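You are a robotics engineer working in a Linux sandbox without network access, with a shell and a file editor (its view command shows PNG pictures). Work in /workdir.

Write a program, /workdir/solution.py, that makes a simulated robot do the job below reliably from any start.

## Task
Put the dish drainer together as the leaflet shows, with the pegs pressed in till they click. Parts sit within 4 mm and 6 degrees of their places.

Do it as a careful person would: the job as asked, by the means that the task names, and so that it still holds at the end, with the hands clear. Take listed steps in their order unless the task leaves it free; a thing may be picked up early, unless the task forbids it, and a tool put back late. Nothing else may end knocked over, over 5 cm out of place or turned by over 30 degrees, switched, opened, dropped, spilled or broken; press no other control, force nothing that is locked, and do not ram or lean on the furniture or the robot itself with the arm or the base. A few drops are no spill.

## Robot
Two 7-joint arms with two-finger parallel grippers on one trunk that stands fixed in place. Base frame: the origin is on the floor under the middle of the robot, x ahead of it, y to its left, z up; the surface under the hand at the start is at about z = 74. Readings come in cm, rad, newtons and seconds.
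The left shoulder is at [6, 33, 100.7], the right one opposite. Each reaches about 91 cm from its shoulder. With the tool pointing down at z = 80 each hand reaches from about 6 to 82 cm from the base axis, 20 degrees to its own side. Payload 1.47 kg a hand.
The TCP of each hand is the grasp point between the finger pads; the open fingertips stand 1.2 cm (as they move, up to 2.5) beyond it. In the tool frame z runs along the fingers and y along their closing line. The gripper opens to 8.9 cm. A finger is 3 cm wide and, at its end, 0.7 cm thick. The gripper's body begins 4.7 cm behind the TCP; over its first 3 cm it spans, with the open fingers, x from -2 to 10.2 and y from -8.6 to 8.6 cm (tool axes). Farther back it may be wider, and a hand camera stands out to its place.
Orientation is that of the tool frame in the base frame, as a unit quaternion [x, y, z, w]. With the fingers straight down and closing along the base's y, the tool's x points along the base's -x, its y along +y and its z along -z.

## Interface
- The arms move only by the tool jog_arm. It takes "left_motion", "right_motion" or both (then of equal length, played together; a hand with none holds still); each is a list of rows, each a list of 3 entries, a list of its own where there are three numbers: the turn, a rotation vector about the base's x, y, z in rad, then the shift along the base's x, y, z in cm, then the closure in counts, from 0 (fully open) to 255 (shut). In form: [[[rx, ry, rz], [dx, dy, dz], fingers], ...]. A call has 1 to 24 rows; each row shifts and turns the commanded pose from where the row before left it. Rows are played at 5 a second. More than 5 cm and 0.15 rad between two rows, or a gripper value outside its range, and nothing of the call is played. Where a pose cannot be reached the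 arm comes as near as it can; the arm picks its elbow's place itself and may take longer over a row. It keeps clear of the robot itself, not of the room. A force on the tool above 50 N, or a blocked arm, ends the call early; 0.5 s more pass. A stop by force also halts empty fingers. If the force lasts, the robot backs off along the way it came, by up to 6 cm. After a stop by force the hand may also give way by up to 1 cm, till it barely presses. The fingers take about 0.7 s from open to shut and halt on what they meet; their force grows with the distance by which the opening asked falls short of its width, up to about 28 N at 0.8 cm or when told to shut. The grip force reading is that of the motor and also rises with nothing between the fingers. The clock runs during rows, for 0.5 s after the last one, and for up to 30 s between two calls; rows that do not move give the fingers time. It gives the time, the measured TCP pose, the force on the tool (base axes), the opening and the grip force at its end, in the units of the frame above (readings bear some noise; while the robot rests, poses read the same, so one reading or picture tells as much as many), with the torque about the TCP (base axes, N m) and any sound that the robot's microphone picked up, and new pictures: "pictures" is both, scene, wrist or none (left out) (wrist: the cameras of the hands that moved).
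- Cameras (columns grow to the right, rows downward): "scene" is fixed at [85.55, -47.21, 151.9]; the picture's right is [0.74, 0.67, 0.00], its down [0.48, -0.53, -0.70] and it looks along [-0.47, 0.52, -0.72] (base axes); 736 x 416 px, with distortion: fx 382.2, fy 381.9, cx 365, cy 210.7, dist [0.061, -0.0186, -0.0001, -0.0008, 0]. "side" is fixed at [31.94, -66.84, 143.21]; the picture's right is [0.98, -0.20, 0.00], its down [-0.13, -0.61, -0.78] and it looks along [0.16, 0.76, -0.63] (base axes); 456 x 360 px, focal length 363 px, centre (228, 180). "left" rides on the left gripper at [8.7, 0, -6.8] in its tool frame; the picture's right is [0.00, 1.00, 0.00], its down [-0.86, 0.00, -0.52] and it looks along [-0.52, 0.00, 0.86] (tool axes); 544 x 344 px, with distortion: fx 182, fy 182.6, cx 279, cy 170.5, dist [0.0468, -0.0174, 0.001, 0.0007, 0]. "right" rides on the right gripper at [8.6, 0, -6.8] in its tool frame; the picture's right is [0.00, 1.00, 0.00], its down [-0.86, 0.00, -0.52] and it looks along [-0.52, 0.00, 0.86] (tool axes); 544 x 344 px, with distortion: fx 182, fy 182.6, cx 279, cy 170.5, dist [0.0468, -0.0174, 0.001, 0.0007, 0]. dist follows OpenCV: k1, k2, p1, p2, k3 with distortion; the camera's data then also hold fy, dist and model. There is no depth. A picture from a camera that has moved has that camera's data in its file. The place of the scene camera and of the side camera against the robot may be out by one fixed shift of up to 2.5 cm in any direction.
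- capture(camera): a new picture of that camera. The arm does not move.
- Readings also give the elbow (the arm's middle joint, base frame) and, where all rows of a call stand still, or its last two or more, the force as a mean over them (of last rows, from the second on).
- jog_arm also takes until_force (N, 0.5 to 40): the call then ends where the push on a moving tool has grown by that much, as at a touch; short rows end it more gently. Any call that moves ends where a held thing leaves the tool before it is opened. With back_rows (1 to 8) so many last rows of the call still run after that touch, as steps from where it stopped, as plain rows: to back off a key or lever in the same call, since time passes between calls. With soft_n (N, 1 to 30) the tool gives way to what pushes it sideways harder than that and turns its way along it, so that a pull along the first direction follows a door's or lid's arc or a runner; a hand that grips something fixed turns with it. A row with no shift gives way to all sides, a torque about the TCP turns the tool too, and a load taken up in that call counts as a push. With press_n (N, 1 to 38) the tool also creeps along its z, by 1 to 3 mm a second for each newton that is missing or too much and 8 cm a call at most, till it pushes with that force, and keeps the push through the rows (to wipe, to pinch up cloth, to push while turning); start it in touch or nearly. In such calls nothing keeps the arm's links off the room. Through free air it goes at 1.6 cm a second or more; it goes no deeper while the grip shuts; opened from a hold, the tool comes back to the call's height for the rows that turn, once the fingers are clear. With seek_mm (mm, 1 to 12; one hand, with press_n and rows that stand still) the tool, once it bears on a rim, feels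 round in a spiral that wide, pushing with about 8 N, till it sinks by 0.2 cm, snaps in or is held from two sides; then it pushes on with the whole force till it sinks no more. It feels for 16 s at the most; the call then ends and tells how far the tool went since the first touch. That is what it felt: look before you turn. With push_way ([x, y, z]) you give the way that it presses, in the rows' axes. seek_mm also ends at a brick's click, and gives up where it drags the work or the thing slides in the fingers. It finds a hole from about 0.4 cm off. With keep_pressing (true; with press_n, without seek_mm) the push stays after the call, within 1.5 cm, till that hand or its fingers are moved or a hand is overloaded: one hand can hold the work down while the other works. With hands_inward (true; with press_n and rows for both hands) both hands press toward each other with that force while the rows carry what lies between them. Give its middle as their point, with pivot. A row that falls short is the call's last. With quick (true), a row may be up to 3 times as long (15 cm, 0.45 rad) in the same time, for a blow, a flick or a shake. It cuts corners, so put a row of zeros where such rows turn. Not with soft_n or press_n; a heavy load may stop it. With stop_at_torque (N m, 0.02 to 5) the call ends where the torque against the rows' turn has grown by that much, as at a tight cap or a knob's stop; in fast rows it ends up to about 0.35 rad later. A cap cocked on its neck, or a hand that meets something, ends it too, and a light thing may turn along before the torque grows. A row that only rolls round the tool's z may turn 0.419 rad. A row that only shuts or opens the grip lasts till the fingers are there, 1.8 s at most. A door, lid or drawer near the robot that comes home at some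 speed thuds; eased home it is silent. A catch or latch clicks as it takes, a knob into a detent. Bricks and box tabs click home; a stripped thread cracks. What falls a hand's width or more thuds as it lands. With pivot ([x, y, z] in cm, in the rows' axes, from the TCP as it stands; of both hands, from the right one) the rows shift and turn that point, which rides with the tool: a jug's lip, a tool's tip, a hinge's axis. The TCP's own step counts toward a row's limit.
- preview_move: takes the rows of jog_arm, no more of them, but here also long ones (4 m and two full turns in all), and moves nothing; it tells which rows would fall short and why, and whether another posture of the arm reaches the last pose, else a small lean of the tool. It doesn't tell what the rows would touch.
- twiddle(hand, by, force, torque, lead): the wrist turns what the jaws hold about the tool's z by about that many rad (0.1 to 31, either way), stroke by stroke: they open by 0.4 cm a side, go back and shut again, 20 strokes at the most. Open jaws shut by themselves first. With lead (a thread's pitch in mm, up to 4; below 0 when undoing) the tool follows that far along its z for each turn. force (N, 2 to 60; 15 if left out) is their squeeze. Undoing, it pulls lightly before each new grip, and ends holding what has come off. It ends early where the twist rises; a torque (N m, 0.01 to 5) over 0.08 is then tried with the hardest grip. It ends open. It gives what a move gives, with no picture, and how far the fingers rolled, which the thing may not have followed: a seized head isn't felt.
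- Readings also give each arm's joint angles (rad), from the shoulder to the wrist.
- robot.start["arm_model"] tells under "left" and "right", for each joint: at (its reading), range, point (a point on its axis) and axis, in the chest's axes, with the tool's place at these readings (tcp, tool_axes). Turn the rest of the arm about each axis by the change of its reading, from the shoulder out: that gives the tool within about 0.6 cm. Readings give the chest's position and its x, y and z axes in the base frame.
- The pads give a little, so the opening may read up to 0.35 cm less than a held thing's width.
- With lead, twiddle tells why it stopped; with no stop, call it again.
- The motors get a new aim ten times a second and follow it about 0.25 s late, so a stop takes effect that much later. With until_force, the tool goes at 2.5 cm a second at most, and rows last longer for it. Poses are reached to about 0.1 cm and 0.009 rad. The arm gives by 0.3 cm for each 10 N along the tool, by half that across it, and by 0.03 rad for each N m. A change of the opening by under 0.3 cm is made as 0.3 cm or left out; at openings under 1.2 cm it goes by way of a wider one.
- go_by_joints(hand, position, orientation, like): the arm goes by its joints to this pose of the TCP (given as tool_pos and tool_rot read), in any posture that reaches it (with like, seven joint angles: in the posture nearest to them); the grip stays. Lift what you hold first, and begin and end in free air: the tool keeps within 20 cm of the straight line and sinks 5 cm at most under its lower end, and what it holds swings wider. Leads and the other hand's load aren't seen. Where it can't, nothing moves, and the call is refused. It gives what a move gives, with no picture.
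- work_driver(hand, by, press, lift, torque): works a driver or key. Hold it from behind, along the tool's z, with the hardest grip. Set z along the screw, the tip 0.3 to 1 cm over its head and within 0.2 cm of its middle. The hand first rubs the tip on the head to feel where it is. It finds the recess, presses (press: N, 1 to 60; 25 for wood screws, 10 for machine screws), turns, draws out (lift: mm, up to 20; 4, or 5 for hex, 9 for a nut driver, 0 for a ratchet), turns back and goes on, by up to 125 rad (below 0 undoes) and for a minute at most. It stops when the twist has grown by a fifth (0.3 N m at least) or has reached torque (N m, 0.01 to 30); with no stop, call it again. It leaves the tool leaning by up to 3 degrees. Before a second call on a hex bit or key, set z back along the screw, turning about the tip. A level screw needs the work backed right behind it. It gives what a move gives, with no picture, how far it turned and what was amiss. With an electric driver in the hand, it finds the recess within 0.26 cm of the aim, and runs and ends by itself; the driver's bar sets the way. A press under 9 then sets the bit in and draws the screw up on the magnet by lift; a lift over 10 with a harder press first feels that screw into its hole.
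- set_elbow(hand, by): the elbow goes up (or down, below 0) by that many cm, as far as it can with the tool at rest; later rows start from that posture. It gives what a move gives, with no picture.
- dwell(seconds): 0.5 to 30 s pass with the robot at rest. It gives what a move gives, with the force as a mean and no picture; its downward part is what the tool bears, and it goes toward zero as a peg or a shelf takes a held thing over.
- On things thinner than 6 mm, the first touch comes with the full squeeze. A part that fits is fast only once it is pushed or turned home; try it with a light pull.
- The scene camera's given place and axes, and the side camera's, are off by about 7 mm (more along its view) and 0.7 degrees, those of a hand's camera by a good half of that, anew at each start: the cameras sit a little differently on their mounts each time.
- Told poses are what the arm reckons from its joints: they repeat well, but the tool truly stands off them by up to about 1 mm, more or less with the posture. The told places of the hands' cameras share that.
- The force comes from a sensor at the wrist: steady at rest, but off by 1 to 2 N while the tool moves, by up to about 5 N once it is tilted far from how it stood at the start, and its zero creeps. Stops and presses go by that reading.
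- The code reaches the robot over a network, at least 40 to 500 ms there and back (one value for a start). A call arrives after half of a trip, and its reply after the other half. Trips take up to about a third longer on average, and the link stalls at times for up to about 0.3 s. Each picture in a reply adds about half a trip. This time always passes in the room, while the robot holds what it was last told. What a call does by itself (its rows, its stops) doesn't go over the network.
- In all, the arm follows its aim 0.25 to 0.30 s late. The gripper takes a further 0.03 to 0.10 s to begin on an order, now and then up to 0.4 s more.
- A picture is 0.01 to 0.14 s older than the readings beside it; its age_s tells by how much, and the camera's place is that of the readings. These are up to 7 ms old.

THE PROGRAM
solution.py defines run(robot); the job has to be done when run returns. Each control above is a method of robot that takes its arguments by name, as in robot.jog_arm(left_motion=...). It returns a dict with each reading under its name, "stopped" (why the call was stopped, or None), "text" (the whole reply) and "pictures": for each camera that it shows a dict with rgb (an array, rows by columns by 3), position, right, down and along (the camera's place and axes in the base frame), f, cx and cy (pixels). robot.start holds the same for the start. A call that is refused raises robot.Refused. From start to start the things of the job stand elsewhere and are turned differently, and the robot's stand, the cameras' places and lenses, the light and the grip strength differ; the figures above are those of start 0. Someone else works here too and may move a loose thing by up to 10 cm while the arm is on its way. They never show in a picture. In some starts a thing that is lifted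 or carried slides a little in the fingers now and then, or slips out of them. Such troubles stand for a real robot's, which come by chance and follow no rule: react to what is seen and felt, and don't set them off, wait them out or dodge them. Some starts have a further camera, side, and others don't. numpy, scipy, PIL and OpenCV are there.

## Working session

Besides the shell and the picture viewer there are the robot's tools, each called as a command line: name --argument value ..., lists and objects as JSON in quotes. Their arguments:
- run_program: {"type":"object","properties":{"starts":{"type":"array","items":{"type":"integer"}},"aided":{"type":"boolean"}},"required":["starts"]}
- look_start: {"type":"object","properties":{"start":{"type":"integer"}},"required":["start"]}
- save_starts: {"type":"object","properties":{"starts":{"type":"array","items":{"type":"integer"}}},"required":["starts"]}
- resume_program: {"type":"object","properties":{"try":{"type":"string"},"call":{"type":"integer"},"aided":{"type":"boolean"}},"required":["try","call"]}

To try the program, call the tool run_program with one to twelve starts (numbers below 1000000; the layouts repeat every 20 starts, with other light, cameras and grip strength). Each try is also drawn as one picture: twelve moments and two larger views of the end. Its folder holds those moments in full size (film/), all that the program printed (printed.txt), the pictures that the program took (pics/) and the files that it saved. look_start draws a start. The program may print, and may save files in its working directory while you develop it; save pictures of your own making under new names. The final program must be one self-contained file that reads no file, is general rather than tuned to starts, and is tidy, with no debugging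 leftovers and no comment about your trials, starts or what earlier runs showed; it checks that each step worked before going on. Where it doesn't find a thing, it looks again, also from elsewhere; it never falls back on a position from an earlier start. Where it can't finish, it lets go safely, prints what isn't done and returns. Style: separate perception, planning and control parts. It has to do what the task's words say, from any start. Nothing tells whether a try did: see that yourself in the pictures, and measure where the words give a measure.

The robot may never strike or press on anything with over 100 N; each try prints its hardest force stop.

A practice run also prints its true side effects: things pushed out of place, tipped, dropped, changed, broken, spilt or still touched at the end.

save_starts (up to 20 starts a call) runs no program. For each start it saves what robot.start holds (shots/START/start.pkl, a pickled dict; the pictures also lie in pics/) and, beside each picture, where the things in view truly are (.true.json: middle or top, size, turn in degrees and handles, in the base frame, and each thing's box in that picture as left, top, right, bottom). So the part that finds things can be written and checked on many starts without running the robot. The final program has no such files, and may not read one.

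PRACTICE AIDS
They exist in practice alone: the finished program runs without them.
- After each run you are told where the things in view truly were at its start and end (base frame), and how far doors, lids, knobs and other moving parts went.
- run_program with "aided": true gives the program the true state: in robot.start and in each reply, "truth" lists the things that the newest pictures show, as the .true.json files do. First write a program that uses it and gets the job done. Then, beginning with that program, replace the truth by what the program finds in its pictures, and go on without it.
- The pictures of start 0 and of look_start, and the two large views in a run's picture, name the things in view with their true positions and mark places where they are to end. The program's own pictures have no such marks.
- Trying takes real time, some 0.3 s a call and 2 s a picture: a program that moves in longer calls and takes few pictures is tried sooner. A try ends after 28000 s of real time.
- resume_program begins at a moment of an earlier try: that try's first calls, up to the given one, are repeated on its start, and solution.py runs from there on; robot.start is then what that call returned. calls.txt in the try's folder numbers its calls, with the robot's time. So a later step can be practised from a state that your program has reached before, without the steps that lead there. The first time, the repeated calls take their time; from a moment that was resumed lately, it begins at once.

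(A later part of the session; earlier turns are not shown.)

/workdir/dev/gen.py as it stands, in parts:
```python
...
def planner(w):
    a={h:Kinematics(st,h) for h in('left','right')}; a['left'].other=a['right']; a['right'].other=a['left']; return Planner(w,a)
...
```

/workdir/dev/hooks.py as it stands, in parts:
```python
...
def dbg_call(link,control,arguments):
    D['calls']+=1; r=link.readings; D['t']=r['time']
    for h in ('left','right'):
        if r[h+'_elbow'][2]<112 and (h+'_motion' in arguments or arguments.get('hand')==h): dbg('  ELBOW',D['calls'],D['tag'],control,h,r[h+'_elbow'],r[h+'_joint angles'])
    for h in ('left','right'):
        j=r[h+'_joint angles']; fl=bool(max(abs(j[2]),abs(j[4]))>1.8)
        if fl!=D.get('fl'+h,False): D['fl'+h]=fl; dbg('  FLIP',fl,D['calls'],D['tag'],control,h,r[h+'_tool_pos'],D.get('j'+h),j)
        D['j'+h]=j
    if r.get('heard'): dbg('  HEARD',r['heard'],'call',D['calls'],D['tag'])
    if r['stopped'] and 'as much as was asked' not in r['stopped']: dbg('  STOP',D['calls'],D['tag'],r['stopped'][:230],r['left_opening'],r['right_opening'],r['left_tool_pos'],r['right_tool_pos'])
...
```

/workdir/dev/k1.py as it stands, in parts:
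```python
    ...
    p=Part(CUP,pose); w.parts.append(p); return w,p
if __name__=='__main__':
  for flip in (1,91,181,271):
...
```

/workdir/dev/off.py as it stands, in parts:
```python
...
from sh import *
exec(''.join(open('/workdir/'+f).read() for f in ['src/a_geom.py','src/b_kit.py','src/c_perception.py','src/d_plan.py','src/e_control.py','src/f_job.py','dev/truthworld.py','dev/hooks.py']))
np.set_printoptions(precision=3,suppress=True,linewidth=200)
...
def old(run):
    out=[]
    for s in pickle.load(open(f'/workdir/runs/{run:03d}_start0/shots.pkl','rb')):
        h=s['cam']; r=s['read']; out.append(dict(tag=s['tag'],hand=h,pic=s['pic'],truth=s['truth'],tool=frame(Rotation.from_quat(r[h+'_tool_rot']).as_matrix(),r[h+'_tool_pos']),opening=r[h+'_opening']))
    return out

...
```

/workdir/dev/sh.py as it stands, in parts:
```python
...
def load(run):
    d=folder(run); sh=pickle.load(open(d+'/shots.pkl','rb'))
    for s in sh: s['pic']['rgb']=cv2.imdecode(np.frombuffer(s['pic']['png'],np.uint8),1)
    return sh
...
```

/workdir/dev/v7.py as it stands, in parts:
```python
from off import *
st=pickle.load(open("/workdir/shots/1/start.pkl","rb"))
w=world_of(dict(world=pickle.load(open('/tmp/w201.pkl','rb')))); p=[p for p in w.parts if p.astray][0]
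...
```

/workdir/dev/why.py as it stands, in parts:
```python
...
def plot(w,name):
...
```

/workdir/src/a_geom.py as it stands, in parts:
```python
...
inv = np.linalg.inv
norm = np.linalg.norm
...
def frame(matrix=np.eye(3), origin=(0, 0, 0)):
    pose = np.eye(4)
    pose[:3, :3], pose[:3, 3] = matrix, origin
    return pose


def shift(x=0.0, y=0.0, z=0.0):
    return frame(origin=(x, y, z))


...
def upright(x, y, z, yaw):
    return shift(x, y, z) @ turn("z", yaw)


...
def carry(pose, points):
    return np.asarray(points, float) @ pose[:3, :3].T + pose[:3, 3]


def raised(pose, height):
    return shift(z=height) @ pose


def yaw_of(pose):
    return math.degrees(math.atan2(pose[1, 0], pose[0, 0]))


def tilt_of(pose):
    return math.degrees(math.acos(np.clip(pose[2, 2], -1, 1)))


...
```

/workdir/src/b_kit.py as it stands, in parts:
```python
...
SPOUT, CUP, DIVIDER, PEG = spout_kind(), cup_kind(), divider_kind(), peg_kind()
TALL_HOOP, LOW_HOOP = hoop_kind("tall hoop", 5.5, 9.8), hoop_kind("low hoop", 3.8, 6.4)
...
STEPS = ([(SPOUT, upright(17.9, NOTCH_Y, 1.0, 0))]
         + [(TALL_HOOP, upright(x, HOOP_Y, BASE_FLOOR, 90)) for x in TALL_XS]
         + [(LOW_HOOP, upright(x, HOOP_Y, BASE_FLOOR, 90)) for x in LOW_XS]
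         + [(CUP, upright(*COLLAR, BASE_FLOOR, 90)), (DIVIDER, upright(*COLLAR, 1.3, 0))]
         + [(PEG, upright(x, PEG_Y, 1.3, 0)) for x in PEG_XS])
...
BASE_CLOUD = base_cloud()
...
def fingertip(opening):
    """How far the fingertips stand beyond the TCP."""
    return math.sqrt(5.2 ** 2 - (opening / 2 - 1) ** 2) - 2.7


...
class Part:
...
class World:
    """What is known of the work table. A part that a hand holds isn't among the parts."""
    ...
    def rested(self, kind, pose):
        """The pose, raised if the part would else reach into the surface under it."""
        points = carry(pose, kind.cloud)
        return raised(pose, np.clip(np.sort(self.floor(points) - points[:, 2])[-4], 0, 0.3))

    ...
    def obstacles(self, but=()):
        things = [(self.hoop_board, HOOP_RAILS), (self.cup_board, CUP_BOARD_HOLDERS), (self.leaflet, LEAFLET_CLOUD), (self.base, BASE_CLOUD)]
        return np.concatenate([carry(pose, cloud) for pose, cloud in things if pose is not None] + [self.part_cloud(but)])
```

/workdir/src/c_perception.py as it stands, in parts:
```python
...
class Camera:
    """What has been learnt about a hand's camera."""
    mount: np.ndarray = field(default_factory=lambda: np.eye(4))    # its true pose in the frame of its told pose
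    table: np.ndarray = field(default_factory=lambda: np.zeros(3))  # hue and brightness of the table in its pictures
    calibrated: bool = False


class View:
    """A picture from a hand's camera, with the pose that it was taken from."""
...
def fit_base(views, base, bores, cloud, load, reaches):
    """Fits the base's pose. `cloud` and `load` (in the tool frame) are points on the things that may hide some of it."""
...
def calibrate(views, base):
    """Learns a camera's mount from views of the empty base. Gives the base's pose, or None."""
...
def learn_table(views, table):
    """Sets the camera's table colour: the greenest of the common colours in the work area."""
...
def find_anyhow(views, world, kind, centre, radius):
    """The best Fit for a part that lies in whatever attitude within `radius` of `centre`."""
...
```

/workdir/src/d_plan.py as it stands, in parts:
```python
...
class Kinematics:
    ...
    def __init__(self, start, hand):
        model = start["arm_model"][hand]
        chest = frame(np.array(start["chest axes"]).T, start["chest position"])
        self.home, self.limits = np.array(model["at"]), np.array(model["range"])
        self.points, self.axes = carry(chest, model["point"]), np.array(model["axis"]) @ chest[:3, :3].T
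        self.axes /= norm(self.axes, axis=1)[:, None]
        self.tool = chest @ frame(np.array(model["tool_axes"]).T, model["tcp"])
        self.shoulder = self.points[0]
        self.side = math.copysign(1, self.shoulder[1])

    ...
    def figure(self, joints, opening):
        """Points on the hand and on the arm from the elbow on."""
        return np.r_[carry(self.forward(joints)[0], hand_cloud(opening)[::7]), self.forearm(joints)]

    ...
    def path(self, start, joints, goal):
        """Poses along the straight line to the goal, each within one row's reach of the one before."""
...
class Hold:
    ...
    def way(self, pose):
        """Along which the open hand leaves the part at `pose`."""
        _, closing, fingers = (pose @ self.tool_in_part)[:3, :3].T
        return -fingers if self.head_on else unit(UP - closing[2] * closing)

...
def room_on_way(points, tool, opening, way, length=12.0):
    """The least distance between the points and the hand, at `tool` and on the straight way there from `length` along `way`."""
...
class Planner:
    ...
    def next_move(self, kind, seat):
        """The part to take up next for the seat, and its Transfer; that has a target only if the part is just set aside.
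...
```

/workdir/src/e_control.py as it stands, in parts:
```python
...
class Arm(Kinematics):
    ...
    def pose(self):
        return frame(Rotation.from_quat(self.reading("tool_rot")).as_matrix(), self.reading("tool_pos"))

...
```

```bash
cd /workdir/dev; export OMP_NUM_THREADS=1; cat > k2.py <<'E'
import glob,json,pickle,time,sys,os
exec(''.join(open('/workdir/'+f).read() for f in ['src/a_geom.py','src/b_kit.py','src/c_perception.py','src/d_plan.py','dev/truthworld.py']))
np.set_printoptions(precision=2,suppress=True,linewidth=200)
def dbg(*a): pass
def brief(*a): return ''
st=pickle.load(open('/workdir/shots/57/start.pkl','rb'))
def cam(j): return frame(Rotation.from_matrix(np.c_[j['right'],j['down'],j['along']]).as_matrix(),j['position'])
M={h:inv(frame(Rotation.from_quat(st[h+'_tool_rot']).as_matrix(),st[h+'_tool_pos']))@cam(st['pictures'][h]) for h in('left','right')}
C={h:Camera() for h in M}
R='/workdir/runs/041_start57/pics/'
fs=sorted([os.path.basename(f)[:-5] for f in glob.glob(R+'*.json') if '000_' not in f[len(R):len(R)+4]],key=lambda f:int(f.split('_')[0]))
def view(f,op=1.0):
    j=json.load(open(R+f+'.json')); j['rgb']=cv2.imread(R+f+'.png')[:,:,::-1].copy(); h=f.split('_')[1]
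    return View(j,cam(j)@inv(M[h]),op,C[h])
base=upright(60.9,-1.7,74,-3)
def setup():
    global base
    for h in ('right','left'):
        vs=[view(f,8.9) for f in fs[:45] if h in f]
        learn_table(vs[:3],74)
        vs=[v for v in vs if norm(v.eye-base[:3,3])<30]
        base=calibrate(vs,base); print(h,len(vs),base[:3,3],yaw_of(base))
    base=upright(*base[:2,3],74,yaw_of(base))
if __name__=='__main__':
    setup()
    w=World(unknown=0); w.base=base
    i=fs.index('1219_left'); vs=[view(f,3) for f in fs[i-4:i+1]]
    b=fit_base(vs,base,range(15),np.zeros((1,3)),None,(1,.5,.25)); print('base',b.pose[:3,3],yaw_of(b.pose),b.matched,b.sought)
    fit=find_anyhow([view(f,3) for f in fs[i-10:i+1]],w,TALL_HOOP,np.array([59.6,-1.7,75.2]),10); print(carry(fit.pose,TALL_HOOP.middle),fit.matched,fit.sought)
    pickle.dump((base,fit.pose),open('/tmp/h57.pkl','wb'))
    import matplotlib; matplotlib.use('Agg'); import matplotlib.pyplot as plt
    plt.figure(figsize=(14,10)); P=carry(base,BASE_CLOUD); plt.plot(P[:,0],P[:,1],'k.',ms=2); P=carry(fit.pose,TALL_HOOP.cloud); plt.plot(P[:,0],P[:,1],'b.',ms=2)
    for f,op,dz in (('1219_left',3,0),('1630_left',1.5,4),('2421_left',1.5,4),('3278_right',2,0),('3681_left',1.5,4)):
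        t=view(f).tool; print(f,t[:3,3],t[:3,2]); 
        for mode in ('z','up'):
          tt=t@shift(z=dz) if mode=='z' else raised(t,-dz)
          for s in (1,-1):
            q=carry(tt,np.array([(-1.5,s*op/2,fingertip(op)),(1.5,s*op/2,fingertip(op)),(1.5,s*(op/2+.72),fingertip(op)),(-1.5,s*(op/2+.72),fingertip(op)),(-1.5,s*op/2,fingertip(op))])); plt.plot(q[:,0],q[:,1],'r-' if mode=='z' else 'g-',lw=.7)
        plt.text(*q[0,:2],f[:4]); print('   tip z',q[:,2])
    plt.axis('equal'); plt.xlim(50,70); plt.ylim(-11,9); plt.savefig('/tmp/m.png',dpi=80)
E
python3 k2.py
```

```text
right 8 [60.89 -1.69 73.9 ] -2.61672635998203
left 7 [60.93 -1.72 73.95] -2.651508619419619
base [60.94 -1.71 73.95] -2.607395059455723 320 403
[59.6  -1.62 75.13] 236 311Traceback (most recent call last):
  File "/workdir/dev/k2.py", line 31, in <module>
    import matplotlib; matplotlib.use('Agg'); import matplotlib.pyplot as plt
    ^^^^^^^^^^^^^^^^^
ModuleNotFoundError: No module named 'matplotlib'
```

View /tmp/m.png

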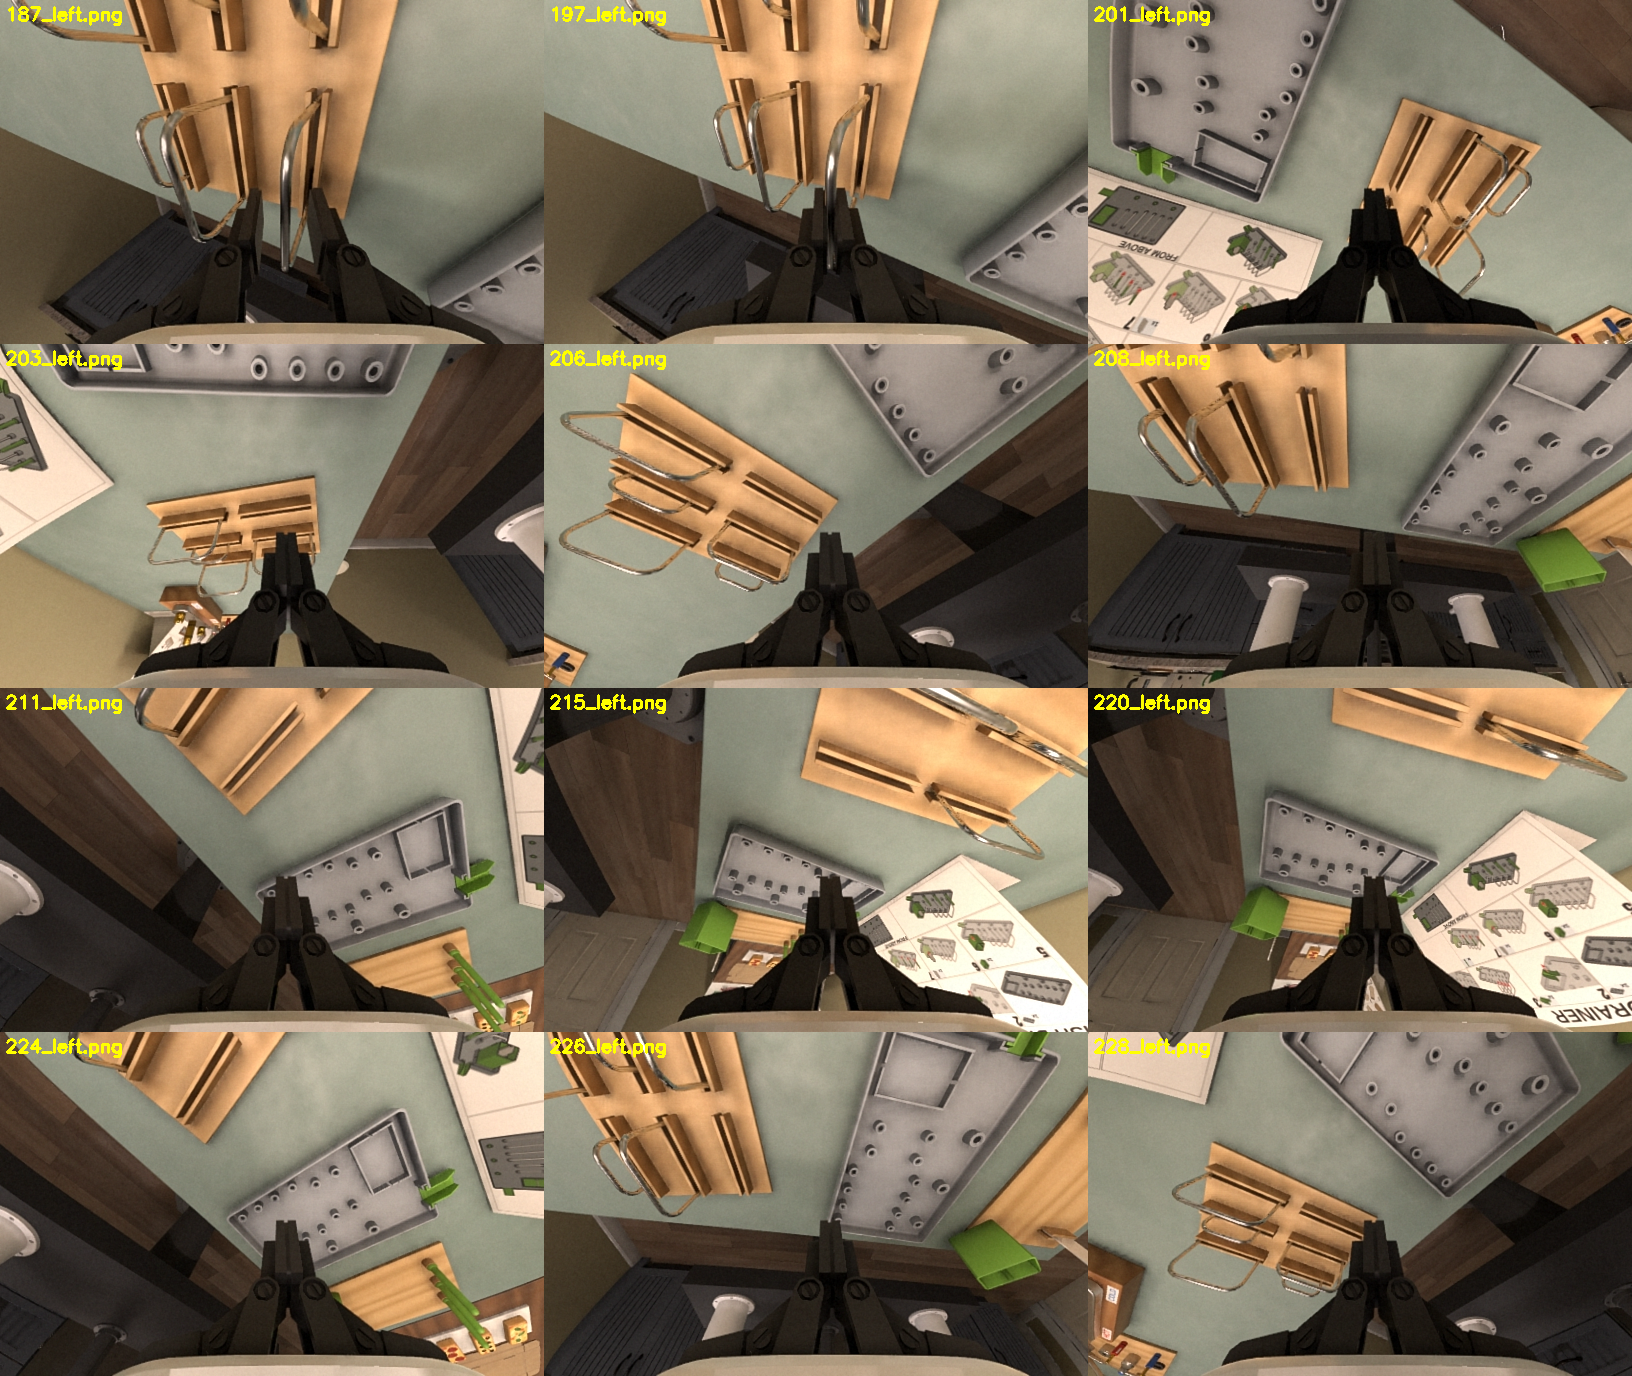

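```bash
cd /workdir/dev; export OMP_NUM_THREADS=1; cat > k3.py <<'E'
from k2 import *
base,hp=pickle.load(open('/tmp/h57.pkl','rb'))
im=np.full((1000,1000,3),255,np.uint8)
px=lambda P:np.rint(np.c_[(P[:,0]-50)*50,(9-P[:,1])*50]).astype(np.int32)
for p in px(carry(base,BASE_CLOUD)): cv2.circle(im,tuple(map(int,p)),2,(0,0,0),-1)
for p in px(carry(hp,TALL_HOOP.cloud)): cv2.circle(im,tuple(map(int,p)),2,(255,0,0),-1)
for f,op,dz in (('1219_left',3,0),('1630_left',2,4),('2421_left',1.5,4),('3278_right',2,0),('3681_left',1.5,4)):
    t=view(f).tool; print(f,t[:3,3],t[:3,2])
    for mode in ('z','up'):
        tt=t@shift(z=dz) if mode=='z' else raised(t,-dz)
        for s in (1,-1):
            q=carry(tt,np.array([(-1.5,s*op/2,fingertip(op)),(1.5,s*op/2,fingertip(op)),(1.5,s*(op/2+.72),fingertip(op)),(-1.5,s*(op/2+.72),fingertip(op))]))
            cv2.polylines(im,[px(q)],True,(0,0,255) if mode=='z' else (0,160,0),1)
    cv2.putText(im,f[:4],tuple(map(int,px(q)[0])),0,.5,(0,0,0)); print('   tip z',q[:,2])
cv2.imwrite('/tmp/m2.png',im)
E
python3 k3.py
```

```text
1219_left [62.83 -5.88 77.78] [-0.   -0.02 -1.  ]
   tip z [75.29 75.34 75.34 75.29]
1630_left [61.05  3.66 81.72] [-0.26  0.08 -0.96]
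   tip z [75.71 74.89 74.87 75.69]
2421_left [59.91  4.18 81.46] [-0.02 -0.02 -1.  ]
   tip z [74.97 74.94 74.92 74.95]
3278_right [63.28  2.7  78.34] [ 0.45 -0.21 -0.87]
   tip z [76.93 75.45 75.47 76.95]
3681_left [56.21 -6.05 81.97] [ 0.24 -0.12 -0.96]
   tip z [75.15 75.94 75.93 75.14]
```

View /tmp/m2.png

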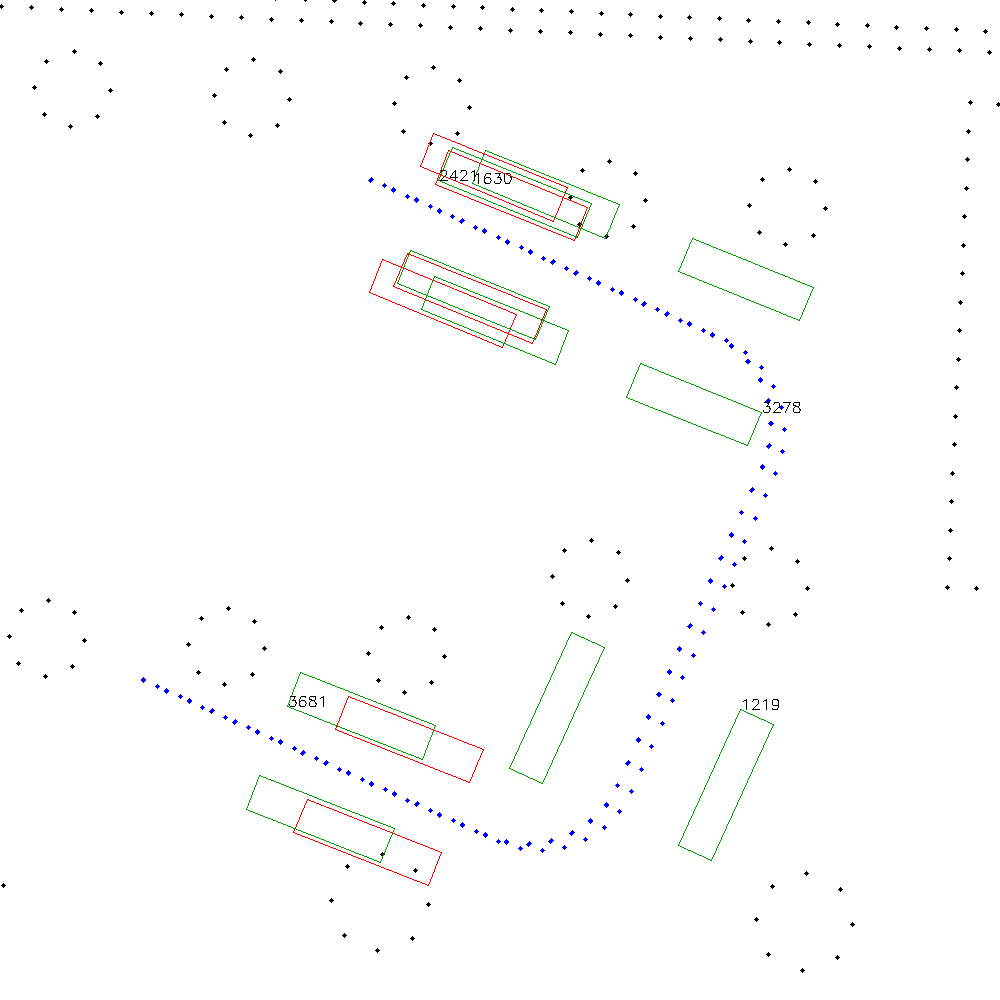

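```bash
cd /workdir/dev; export OMP_NUM_THREADS=1; grep -n "def box_distance" -A8 ../src/a_geom.py; cat > k4.py <<'E'
from gen import *
np.set_printoptions(precision=2)
base,hp=pickle.load(open('/tmp/h57.pkl','rb'))
def world57():
    w=World(unknown=0); w.base=base; w.cup_board=upright(60.5,-33,74,-2); w.hoop_board=upright(64,34.5,74,-10); w.leaflet=upright(81,-2,74,0)
    w.parts.append(Part(SPOUT,w.base@STEPS[0][1],STEPS[0][1])); p=Part(TALL_HOOP,w.rested(TALL_HOOP,hp)); w.parts.append(p); return w,p
if __name__=='__main__':
  w,p=world57(); P=planner(w); ob=w.obstacles([p])
  for sb in (0,1,2,3,4,5,6):
    P.setbacks=sb; t=time.time(); m=P.next_move(*STEPS[1])[1]; tool=p.pose@m.hold.tool_in_part
    print(sb,m.arm.side,tool[:3,3],round(180-tilt_of(tool)),m.opening,m.hold.point,'room',[round(room_on_way(ob,tool,o,m.hold.way(p.pose)),2) for o in (m.opening,min(m.opening,2),.6)],round(m.cost,1),round(time.time()-t))
E
python3 k4.py
```

```text
105:def box_distance(points, boxes):
106-    """Distance of each point from the nearest of some axis-aligned boxes (rows of low and high corner)."""
107-    outside = np.maximum(boxes[None, :, 0] - points[:, None], points[:, None] - boxes[None, :, 1])
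108-    return norm(np.maximum(outside, 0), axis=2).min(axis=1)
109-
110-
111-def distances(points, cloud):
112-    """Distance of each point from the nearest point of a cloud."""
113-    return cKDTree(cloud).query(points)[0]
0 1.0 [62.75 -5.79 77.55] 0 3.0 [-2.5  0.   9.5] room [np.float64(0.34), np.float64(0.4), np.float64(0.78)] 6.2 12
1 -1.0 [63.71  2.55 77.97] 30 1.5 [5.5 0.  6.9] room [np.float64(0.15), np.float64(0.15), np.float64(0.57)] 6.5 11
2 -1.0 [63.71  2.55 77.97] 30 2.0 [5.5 0.  6.9] room [np.float64(0.11), np.float64(0.11), np.float64(0.57)] 5.0 8
3 -1.0 [63.55  2.63 77.85] 15 1.5 [5.5  0.   6.08] room [np.float64(0.1), np.float64(0.1), np.float64(0.41)] 5.2 9
4 -1.0 [63.71  2.55 77.97] 30 2.0 [5.5 0.  6.9] room [np.float64(0.11), np.float64(0.11), np.float64(0.57)] 5.5 9
5 1.0 [63.71  2.55 77.97] 30 2.0 [5.5 0.  6.9] room [np.float64(0.11), np.float64(0.11), np.float64(0.57)] 6.0 10
6 -1.0 [63.55  2.63 77.85] 15 1.5 [5.5  0.   6.08] room [np.float64(0.1), np.float64(0.1), np.float64(0.41)] 6.3 8
```

```bash
cd /workdir/dev; export OMP_NUM_THREADS=1; cat > k5.py <<'E'
from k2 import *
a,b=map(int,sys.argv[1:3]); out=[]
for f in fs:
    n=int(f.split('_')[0])
    if a<n<=b:
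        j=json.load(open(R+f+'.json')); c=cam(j); d=c[:3,:3]@np.array([0,-math.sin(math.radians(13)),math.cos(math.radians(13))]); t=(76-c[2,3])/d[2]
        p=c[:3,3]+t*d; out.append(f"{n}{f.split('_')[1][0]}({p[0]:.0f},{p[1]:.0f};{t:.0f})")
print(' '.join(out))
E
python3 k5.py 1219 1632; echo; python3 k5.py 2012 2425
```

```text
1229l(63,-5;32) 1233l(63,-4;33) 1237l(63,-4;34) 1242r(49,-33;44) 1245r(57,-3;44) 1249r(48,-21;44) 1257r(67,-16;28) 1265r(68,-16;27) 1275r(69,-15;27) 1278r(60,-34;33) 1281r(60,-34;33) 1283r(60,-34;33) 1285r(60,-34;33) 1287r(60,-34;33) 1292l(64,34;33) 1294l(64,35;33) 1296l(64,34;33) 1299l(64,33;33) 1301l(64,34;33) 1309r(60,-2;27) 1311r(60,-2;27) 1313r(60,-2;27) 1316r(60,-1;27) 1319r(60,-2;27) 1321r(60,-1;27) 1324r(59,-2;19) 1327r(59,-1;22) 1330r(60,-1;19) 1333r(60,-2;19) 1336r(60,-2;19) 1339r(59,-3;22) 1342r(46,-23;27) 1345r(47,-23;27) 1348r(46,-23;27) 1350r(46,-23;27) 1352r(47,-23;27) 1354r(47,-23;27) 1356r(68,-0;30) 1358r(68,-0;30) 1360r(68,-0;30) 1363r(68,0;30) 1367r(68,-0;30) 1370r(68,0;30) 1372r(50,0;30) 1374r(50,-0;30) 1376r(50,0;30) 1378r(50,0;30) 1380r(50,-0;30) 1382r(50,-0;30) 1384r(68,-24;30) 1386r(68,-24;30) 1388r(68,-24;30) 1390r(68,-24;30) 1392r(68,-24;30) 1395r(68,-24;30) 1397r(50,-24;30) 1399r(50,-24;30) 1401r(50,-24;30) 1403r(50,-24;30) 1405r(50,-24;30) 1407r(50,-24;30) 1414l(68,24;30) 1416l(68,24;30) 1418l(68,24;30) 1421l(68,24;30) 1423l(68,24;30) 1426l(68,24;30) 1428l(50,24;30) 1430l(50,24;30) 1432l(50,24;30) 1434l(50,24;30) 1436l(50,24;30) 1438l(50,24;30) 1445r(32,0;30) 1448r(32,-0;30) 1450r(32,-0;30) 1453r(32,0;30) 1456r(32,-0;30) 1458r(32,0;30) 1460r(32,-24;30) 1462r(32,-24;30) 1465r(32,-24;30) 1468r(32,-24;30) 1470r(32,-24;30) 1473r(32,-24;30) 1477l(32,24;30) 1480l(32,24;30) 1482l(32,24;30) 1484l(32,24;30) 1486l(32,24;30) 1488l(32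,24;30) 1495r(68,-48;30) 1497r(68,-48;30) 1499r(68,-48;30) 1502r(68,-48;30) 1505r(68,-48;30) 1507r(68,-48;30) 1512r(82,-63;28) 1515r(83,-62;25) 1517r(83,-62;25) 1519r(83,-62;25) 1521r(83,-62;25) 1524r(50,-48;30) 1526r(50,-48;30) 1528r(50,-48;30) 1530r(50,-48;30) 1532r(50,-48;30) 1534r(50,-48;30) 1539l(68,48;30) 1541l(68,48;30) 1543l(68,48;30) 1546l(68,48;30) 1548l(68,48;30) 1551l(68,48;30) 1553l(50,48;30) 1555l(50,48;30) 1557l(50,48;30) 1559l(50,48;30) 1561l(50,48;30) 1563l(50,48;30) 1569r(32,-48;30) 1571r(32,-48;30) 1573r(32,-48;30) 1575r(32,-48;30) 1577r(32,-48;30) 1579r(32,-48;30) 1582r(49,-59;24) 1586r(48,-59;25) 1590r(48,-58;24) 1594r(48,-57;25) 1596r(49,-57;24) 1598r(50,-58;25) 1603l(32,48;30) 1605l(32,48;30) 1607l(32,48;30) 1609l(32,48;30) 1611l(32,48;30) 1613l(32,48;30) 1617l(59,-2;16) 1621l(60,-2;16) 1625l(59,-1;16) 1630l(64,2;12)

2018l(49,33;44) 2021l(57,3;44) 2025l(48,20;44) 2030r(50,-33;44) 2033r(57,-3;44) 2037r(48,-20;44) 2039r(61,-2;24) 2042r(61,-2;24) 2046r(61,-2;24) 2049r(61,-33;33) 2052r(61,-33;33) 2054r(61,-33;33) 2056r(61,-34;33) 2058r(61,-33;33) 2064l(64,34;33) 2066l(64,34;33) 2069l(64,34;33) 2071l(64,35;33) 2074l(64,34;33) 2080r(67,-62;27) 2082r(67,-62;27) 2084r(67,-62;27) 2087r(67,-62;27) 2089r(67,-62;27) 2092r(67,-62;27) 2094r(86,-66;29) 2097r(85,-64;24) 2100r(85,-64;25) 2102r(85,-64;25) 2105r(87,-63;29) 2113r(60,-2;27) 2116r(60,-2;27) 2118r(60,-2;27) 2120r(60,-2;27) 2122r(60,-2;27) 2125r(60,-2;27) 2128r(59,-3;22) 2131r(60,-2;19) 2134r(60,-2;19) 2137r(60,-1;19) 2140r(59,-1;22) 2144r(59,-2;19) 2146r(46,-23;27) 2148r(46,-23;27) 2150r(46,-23;27) 2152r(46,-23;27) 2154r(47,-23;27) 2156r(47,-23;27) 2158r(68,-48;30) 2160r(68,-48;30) 2162r(68,-48;30) 2164r(68,-48;30) 2167r(68,-48;30) 2170r(68,-48;30) 2173r(83,-61;27) 2176r(84,-63;24) 2178r(84,-63;25) 2180r(84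,-63;24) 2183r(82,-64;27) 2185r(50,-48;30) 2187r(50,-48;30) 2189r(50,-48;30) 2191r(50,-48;30) 2193r(50,-48;30) 2195r(50,-48;30) 2197r(32,-48;30) 2199r(32,-48;30) 2201r(32,-48;30) 2203r(32,-48;30) 2205r(32,-48;30) 2208r(32,-48;30) 2211r(50,-63;25) 2213r(49,-62;24) 2215r(48,-62;25) 2217r(48,-63;24) 2219r(48,-64;25) 2221r(49,-63;24) 2224r(68,-24;30) 2226r(68,-24;30) 2228r(68,-24;30) 2230r(68,-24;30) 2232r(68,-24;30) 2235r(68,-24;30) 2238r(50,-24;30) 2240r(50,-24;30) 2242r(50,-24;30) 2244r(50,-24;30) 2246r(50,-24;30) 2248r(50,-24;30) 2250r(32,-24;30) 2252r(32,-24;30) 2254r(32,-24;30) 2256r(32,-24;30) 2258r(32,-24;30) 2261r(32,-24;30) 2263r(68,0;30) 2265r(68,0;30) 2268r(68,-0;30) 2270r(68,-0;30) 2273r(68,-0;30) 2276r(68,-0;30) 2278r(50,0;30) 2280r(50,0;30) 2282r(50,-0;30) 2284r(50,0;30) 2286r(50,-0;30) 2288r(50,0;30) 2290r(32,-0;30) 2292r(32,0;30) 2294r(32,-0;30) 2296r(32,0;30) 2298r(32,-0;30) 2300r(32,0;30) 2308l(68,24;30) 2312l(68,24;30) 2315l(68,24;30) 2317l(68,24;30) 2319l(68,24;30) 2322l(68,24;30) 2324l(50,24;30) 2326l(50,24;30) 2328l(50,24;30) 2331l(50,24;30) 2333l(50,24;30) 2335l(50,24;30) 2337l(32,24;30) 2339l(32,24;30) 2341l(32,24;30) 2343l(32,24;30) 2345l(32,24;30) 2348l(32,24;30) 2350l(68,48;30) 2353l(68,48;30) 2356l(68,48;30) 2358l(68,48;30) 2361l(68,48;30) 2363l(68,48;30) 2365l(50,48;30) 2367l(50,48;30) 2369l(50,48;30) 2371l(50,48;30) 2373l(50,48;30) 2375l(50,48;30) 2377l(33,72;30) 2379l(31,66;28) 2381l(27,63;30) 2383l(33,63;28) 2386l(38,59;30) 2389l(36,65;28) 2391l(32,48;30) 2393l(32,48;30) 2396l(32,48;30) 2399l(32,48;30) 2401l(32,48;30) 2404l(32,48;30) 2408l(59,-2;16) 2412l(60,-2;16) 2416l(59,-1;16) 2421l(64,2;13)
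```

```bash
cd /workdir/runs/041_start57/pics; awk '$1>=1148 && $1<=1215' ../calls.txt | tr '\n' ';'; python3 -c "
import cv2,numpy as np,json
n='1229_left 1233_left 1237_left 1242_right 1245_right 1257_right 1265_right 1275_right 1292_left'.split()
for k in n: print(k,json.load(open(k+'.json'))['position'],json.load(open(k+'.json'))['along'])
im=[cv2.putText(cv2.imread(f'{k}.png'),k,(5,20),0,.6,(0,255,255),2) for k in n]
cv2.imwrite('/tmp/m.png',np.vstack([np.hstack(im[i:i+3]) for i in range(0,9,3)]))"
```

```text
1148 1968.8 s capture;1149 1971.3 s jog_arm;1150 1971.6 s capture;1151 1972.8 s jog_arm;1152 1973.7 s jog_arm;1153 1974.7 s jog_arm;1154 1976.1 s jog_arm;1155 1977.5 s jog_arm;1156 1978.8 s jog_arm;1157 1980.7 s jog_arm;1158 1981.7 s jog_arm;1159 1982.7 s jog_arm;1160 1982.9 s capture;1161 1984.0 s jog_arm;1162 1985.0 s jog_arm;1163 1986.2 s jog_arm;1164 1986.5 s capture;1165 1987.6 s jog_arm;1166 1988.6 s jog_arm;1167 1989.6 s jog_arm;1168 1989.8 s capture;1169 1991.1 s jog_arm;1170 1992.1 s jog_arm;1171 1993.1 s jog_arm;1172 1995.5 s jog_arm;1173 1995.7 s capture;1174 1999.6 s jog_arm;1175 2001.7 s set_elbow;1176 2001.9 s capture;1177 2005.2 s jog_arm;1178 2007.2 s jog_arm;1179 2008.5 s set_elbow;1180 2008.8 s capture;1181 2010.3 s set_elbow;1182 2012.9 s jog_arm;1183 2014.4 s jog_arm;1184 2016.2 s jog_arm;1185 2018.4 s jog_arm;1186 2019.6 s jog_arm;1187 2021.7 s jog_arm;1188 2021.9 s capture;1189 2024.5 s jog_arm;1190 2025.7 s jog_arm;1191 2027.5 s jog_arm;1192 2029.9 s jog_arm;1193 2031.2 s set_elbow;1194 2032.7 s jog_arm;1195 2034.6 s jog_arm;1196 2034.8 s capture;1197 2037.6 s jog_arm;1198 2039.3 s jog_arm;1199 2040.7 s jog_arm;1200 2042.7 s jog_arm;1201 2043.8 s jog_arm;1202 2045.0 s set_elbow;1203 2046.6 s jog_arm;1204 2047.8 s jog_arm;1205 2048.0 s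 capture;1206 2051.3 s jog_arm;1207 2052.7 s set_elbow;1208 2052.9 s capture;1209 2054.1 s set_elbow;1210 2056.9 s jog_arm;1211 2057.2 s capture;1212 2060.3 s jog_arm;1213 2060.5 s capture;1214 2063.6 s jog_arm;1215 2063.9 s capture;1229_left [59.02, -13.16, 106.62] [0.2131, 0.4481, -0.8682]
1233_left [58.69, -12.94, 107.61] [0.2138, 0.448, -0.8681]
1237_left [58.4, -12.71, 108.71] [0.2156, 0.4469, -0.8682]
1242_right [42.15, -32.97, 119.27] [-0.0598, -0.0001, -0.9982]
1245_right [42.34, -3.08, 117.23] [0.1201, 0.0032, -0.9927]
1257_right [58.34, -12.45, 102.72] [0.5059, -0.2096, -0.8368]
1265_right [72.54, -8.21, 101.76] [-0.2738, -0.4682, -0.8402]
1275_right [72.77, -23.18, 101.36] [-0.232, 0.4852, -0.843]
1292_left [58.37, 27.96, 107.73] [0.3277, 0.3369, -0.8827]
```

View /tmp/m.png

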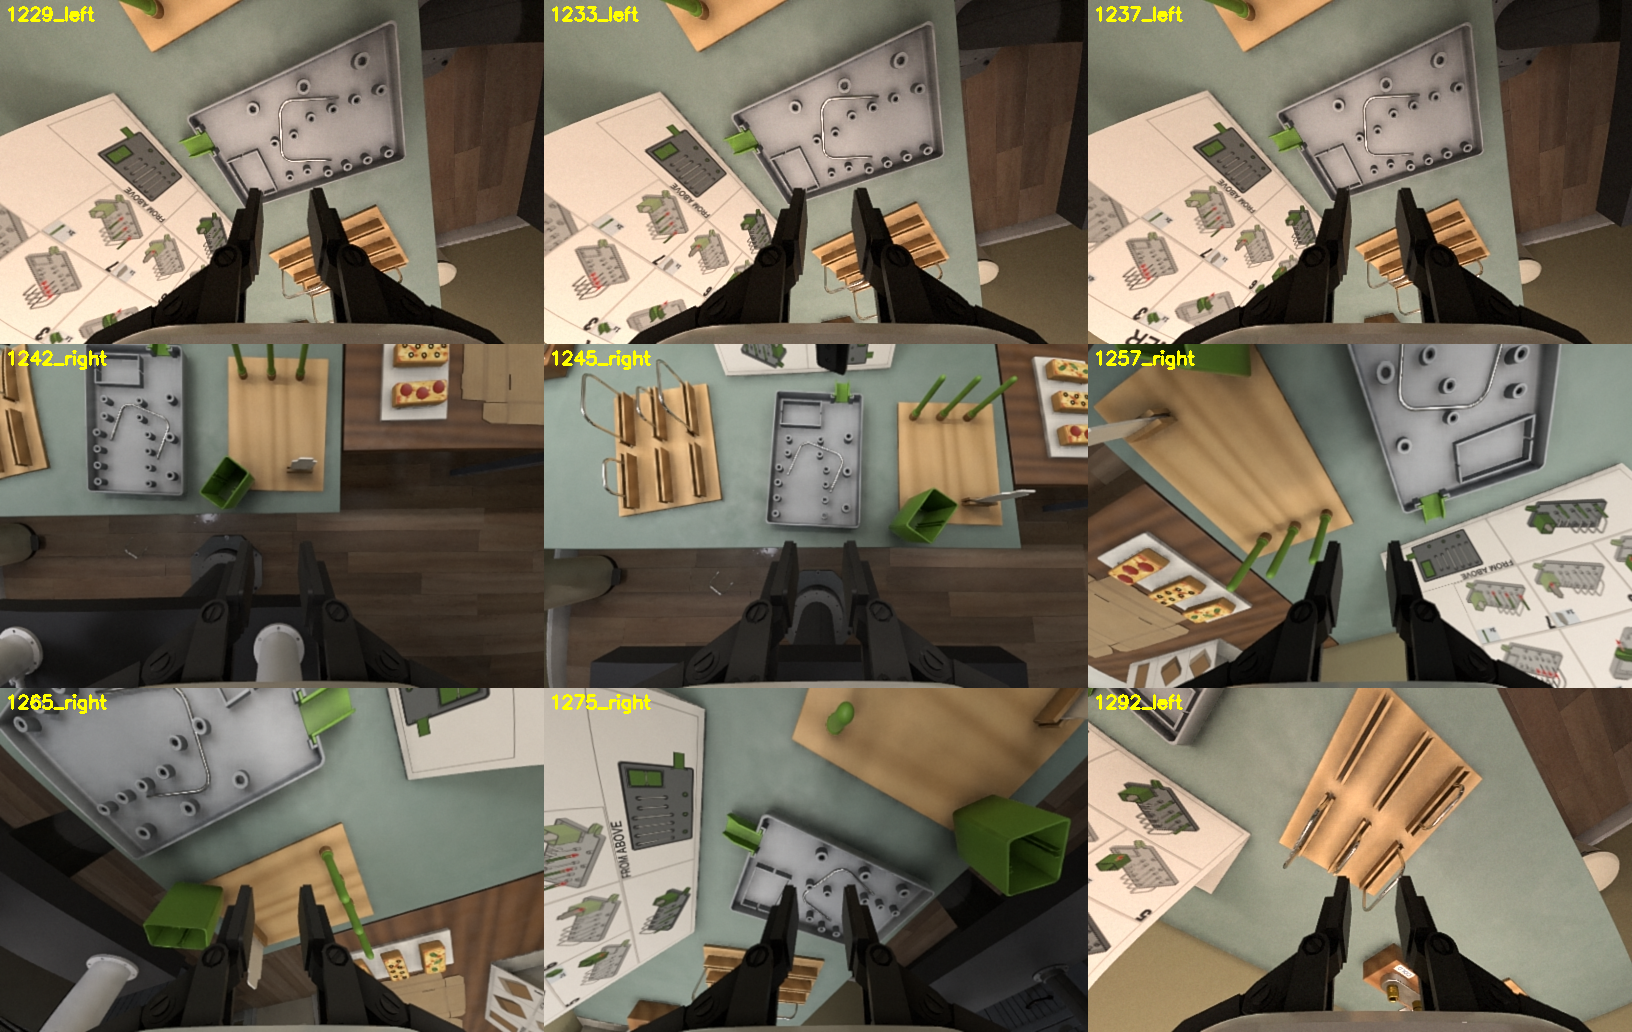

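```bash
cd /workdir/dev; export OMP_NUM_THREADS=1; cat > k6.py <<'E'
from k2 import *
import k2
k2.setup(); base,hp=pickle.load(open('/tmp/h57.pkl','rb'))
w=World(unknown=0); w.base=base; w.parts.append(Part(SPOUT,w.base@STEPS[0][1],STEPS[0][1]))
def V(a,b): return [view(f,3) for f in fs if a<=int(f.split('_')[0])<=b]
for a,b in ((1257,1275),(1309,1321),(1356,1370),(1372,1382),(2263,2276),(2278,2288)):
    f=fit_base(V(a,b),w.base,range(15),np.zeros((1,3)),None,(1.5,1,.5,.25)); print('base',a,f.pose[:3,3],yaw_of(f.pose),f.matched,f.sought)
for a,b in ((1324,1339),(2128,2144)):
    fit=find_anyhow(V(a,b),w,TALL_HOOP,np.array([59.6,-1.7,75.2]),10); print(carry(fit.pose,TALL_HOOP.middle),fit.matched,fit.sought,carry(fit.pose,TALL_HOOP.pieces[0][[0,-1]]).ravel(),carry(fit.pose,TALL_HOOP.hold))
print('ref',carry(hp,TALL_HOOP.pieces[0][[0,-1]]).ravel(),carry(hp,TALL_HOOP.hold))
E
python3 k6.py
```

```text
right 8 [60.89 -1.69 73.9 ] -2.61672635998203
left 7 [60.93 -1.72 73.95] -2.651508619419619
base 1257 [60.91 -1.69 73.87] -2.699151352144577 241 281
base 1309 [60.9  -1.71 73.89] -2.6465269117194845 747 796
base 1356 [60.89 -1.7  73.92] -2.6786369098554657 763 801
base 1372 [60.9  -1.72 73.89] -2.61714172641553 692 740
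base 2263 [60.89 -1.68 73.91] -2.663537519559423 762 797
base 2278 [60.9  -1.71 73.89] -2.5954530207405777 687 740
[59.5  -1.81 75.12] 247 292 [57.02  5.13 75.12 52.89 -5.07 75.13] [63.76 -3.53 75.12]
[59.49 -1.81 75.12] 252 294 [56.99  5.12 75.11 52.9  -5.1  75.05] [63.77 -3.52 75.15]
ref [57.41  5.42 74.97 52.87 -4.6  75.27] [63.79 -3.52 75.13]
```

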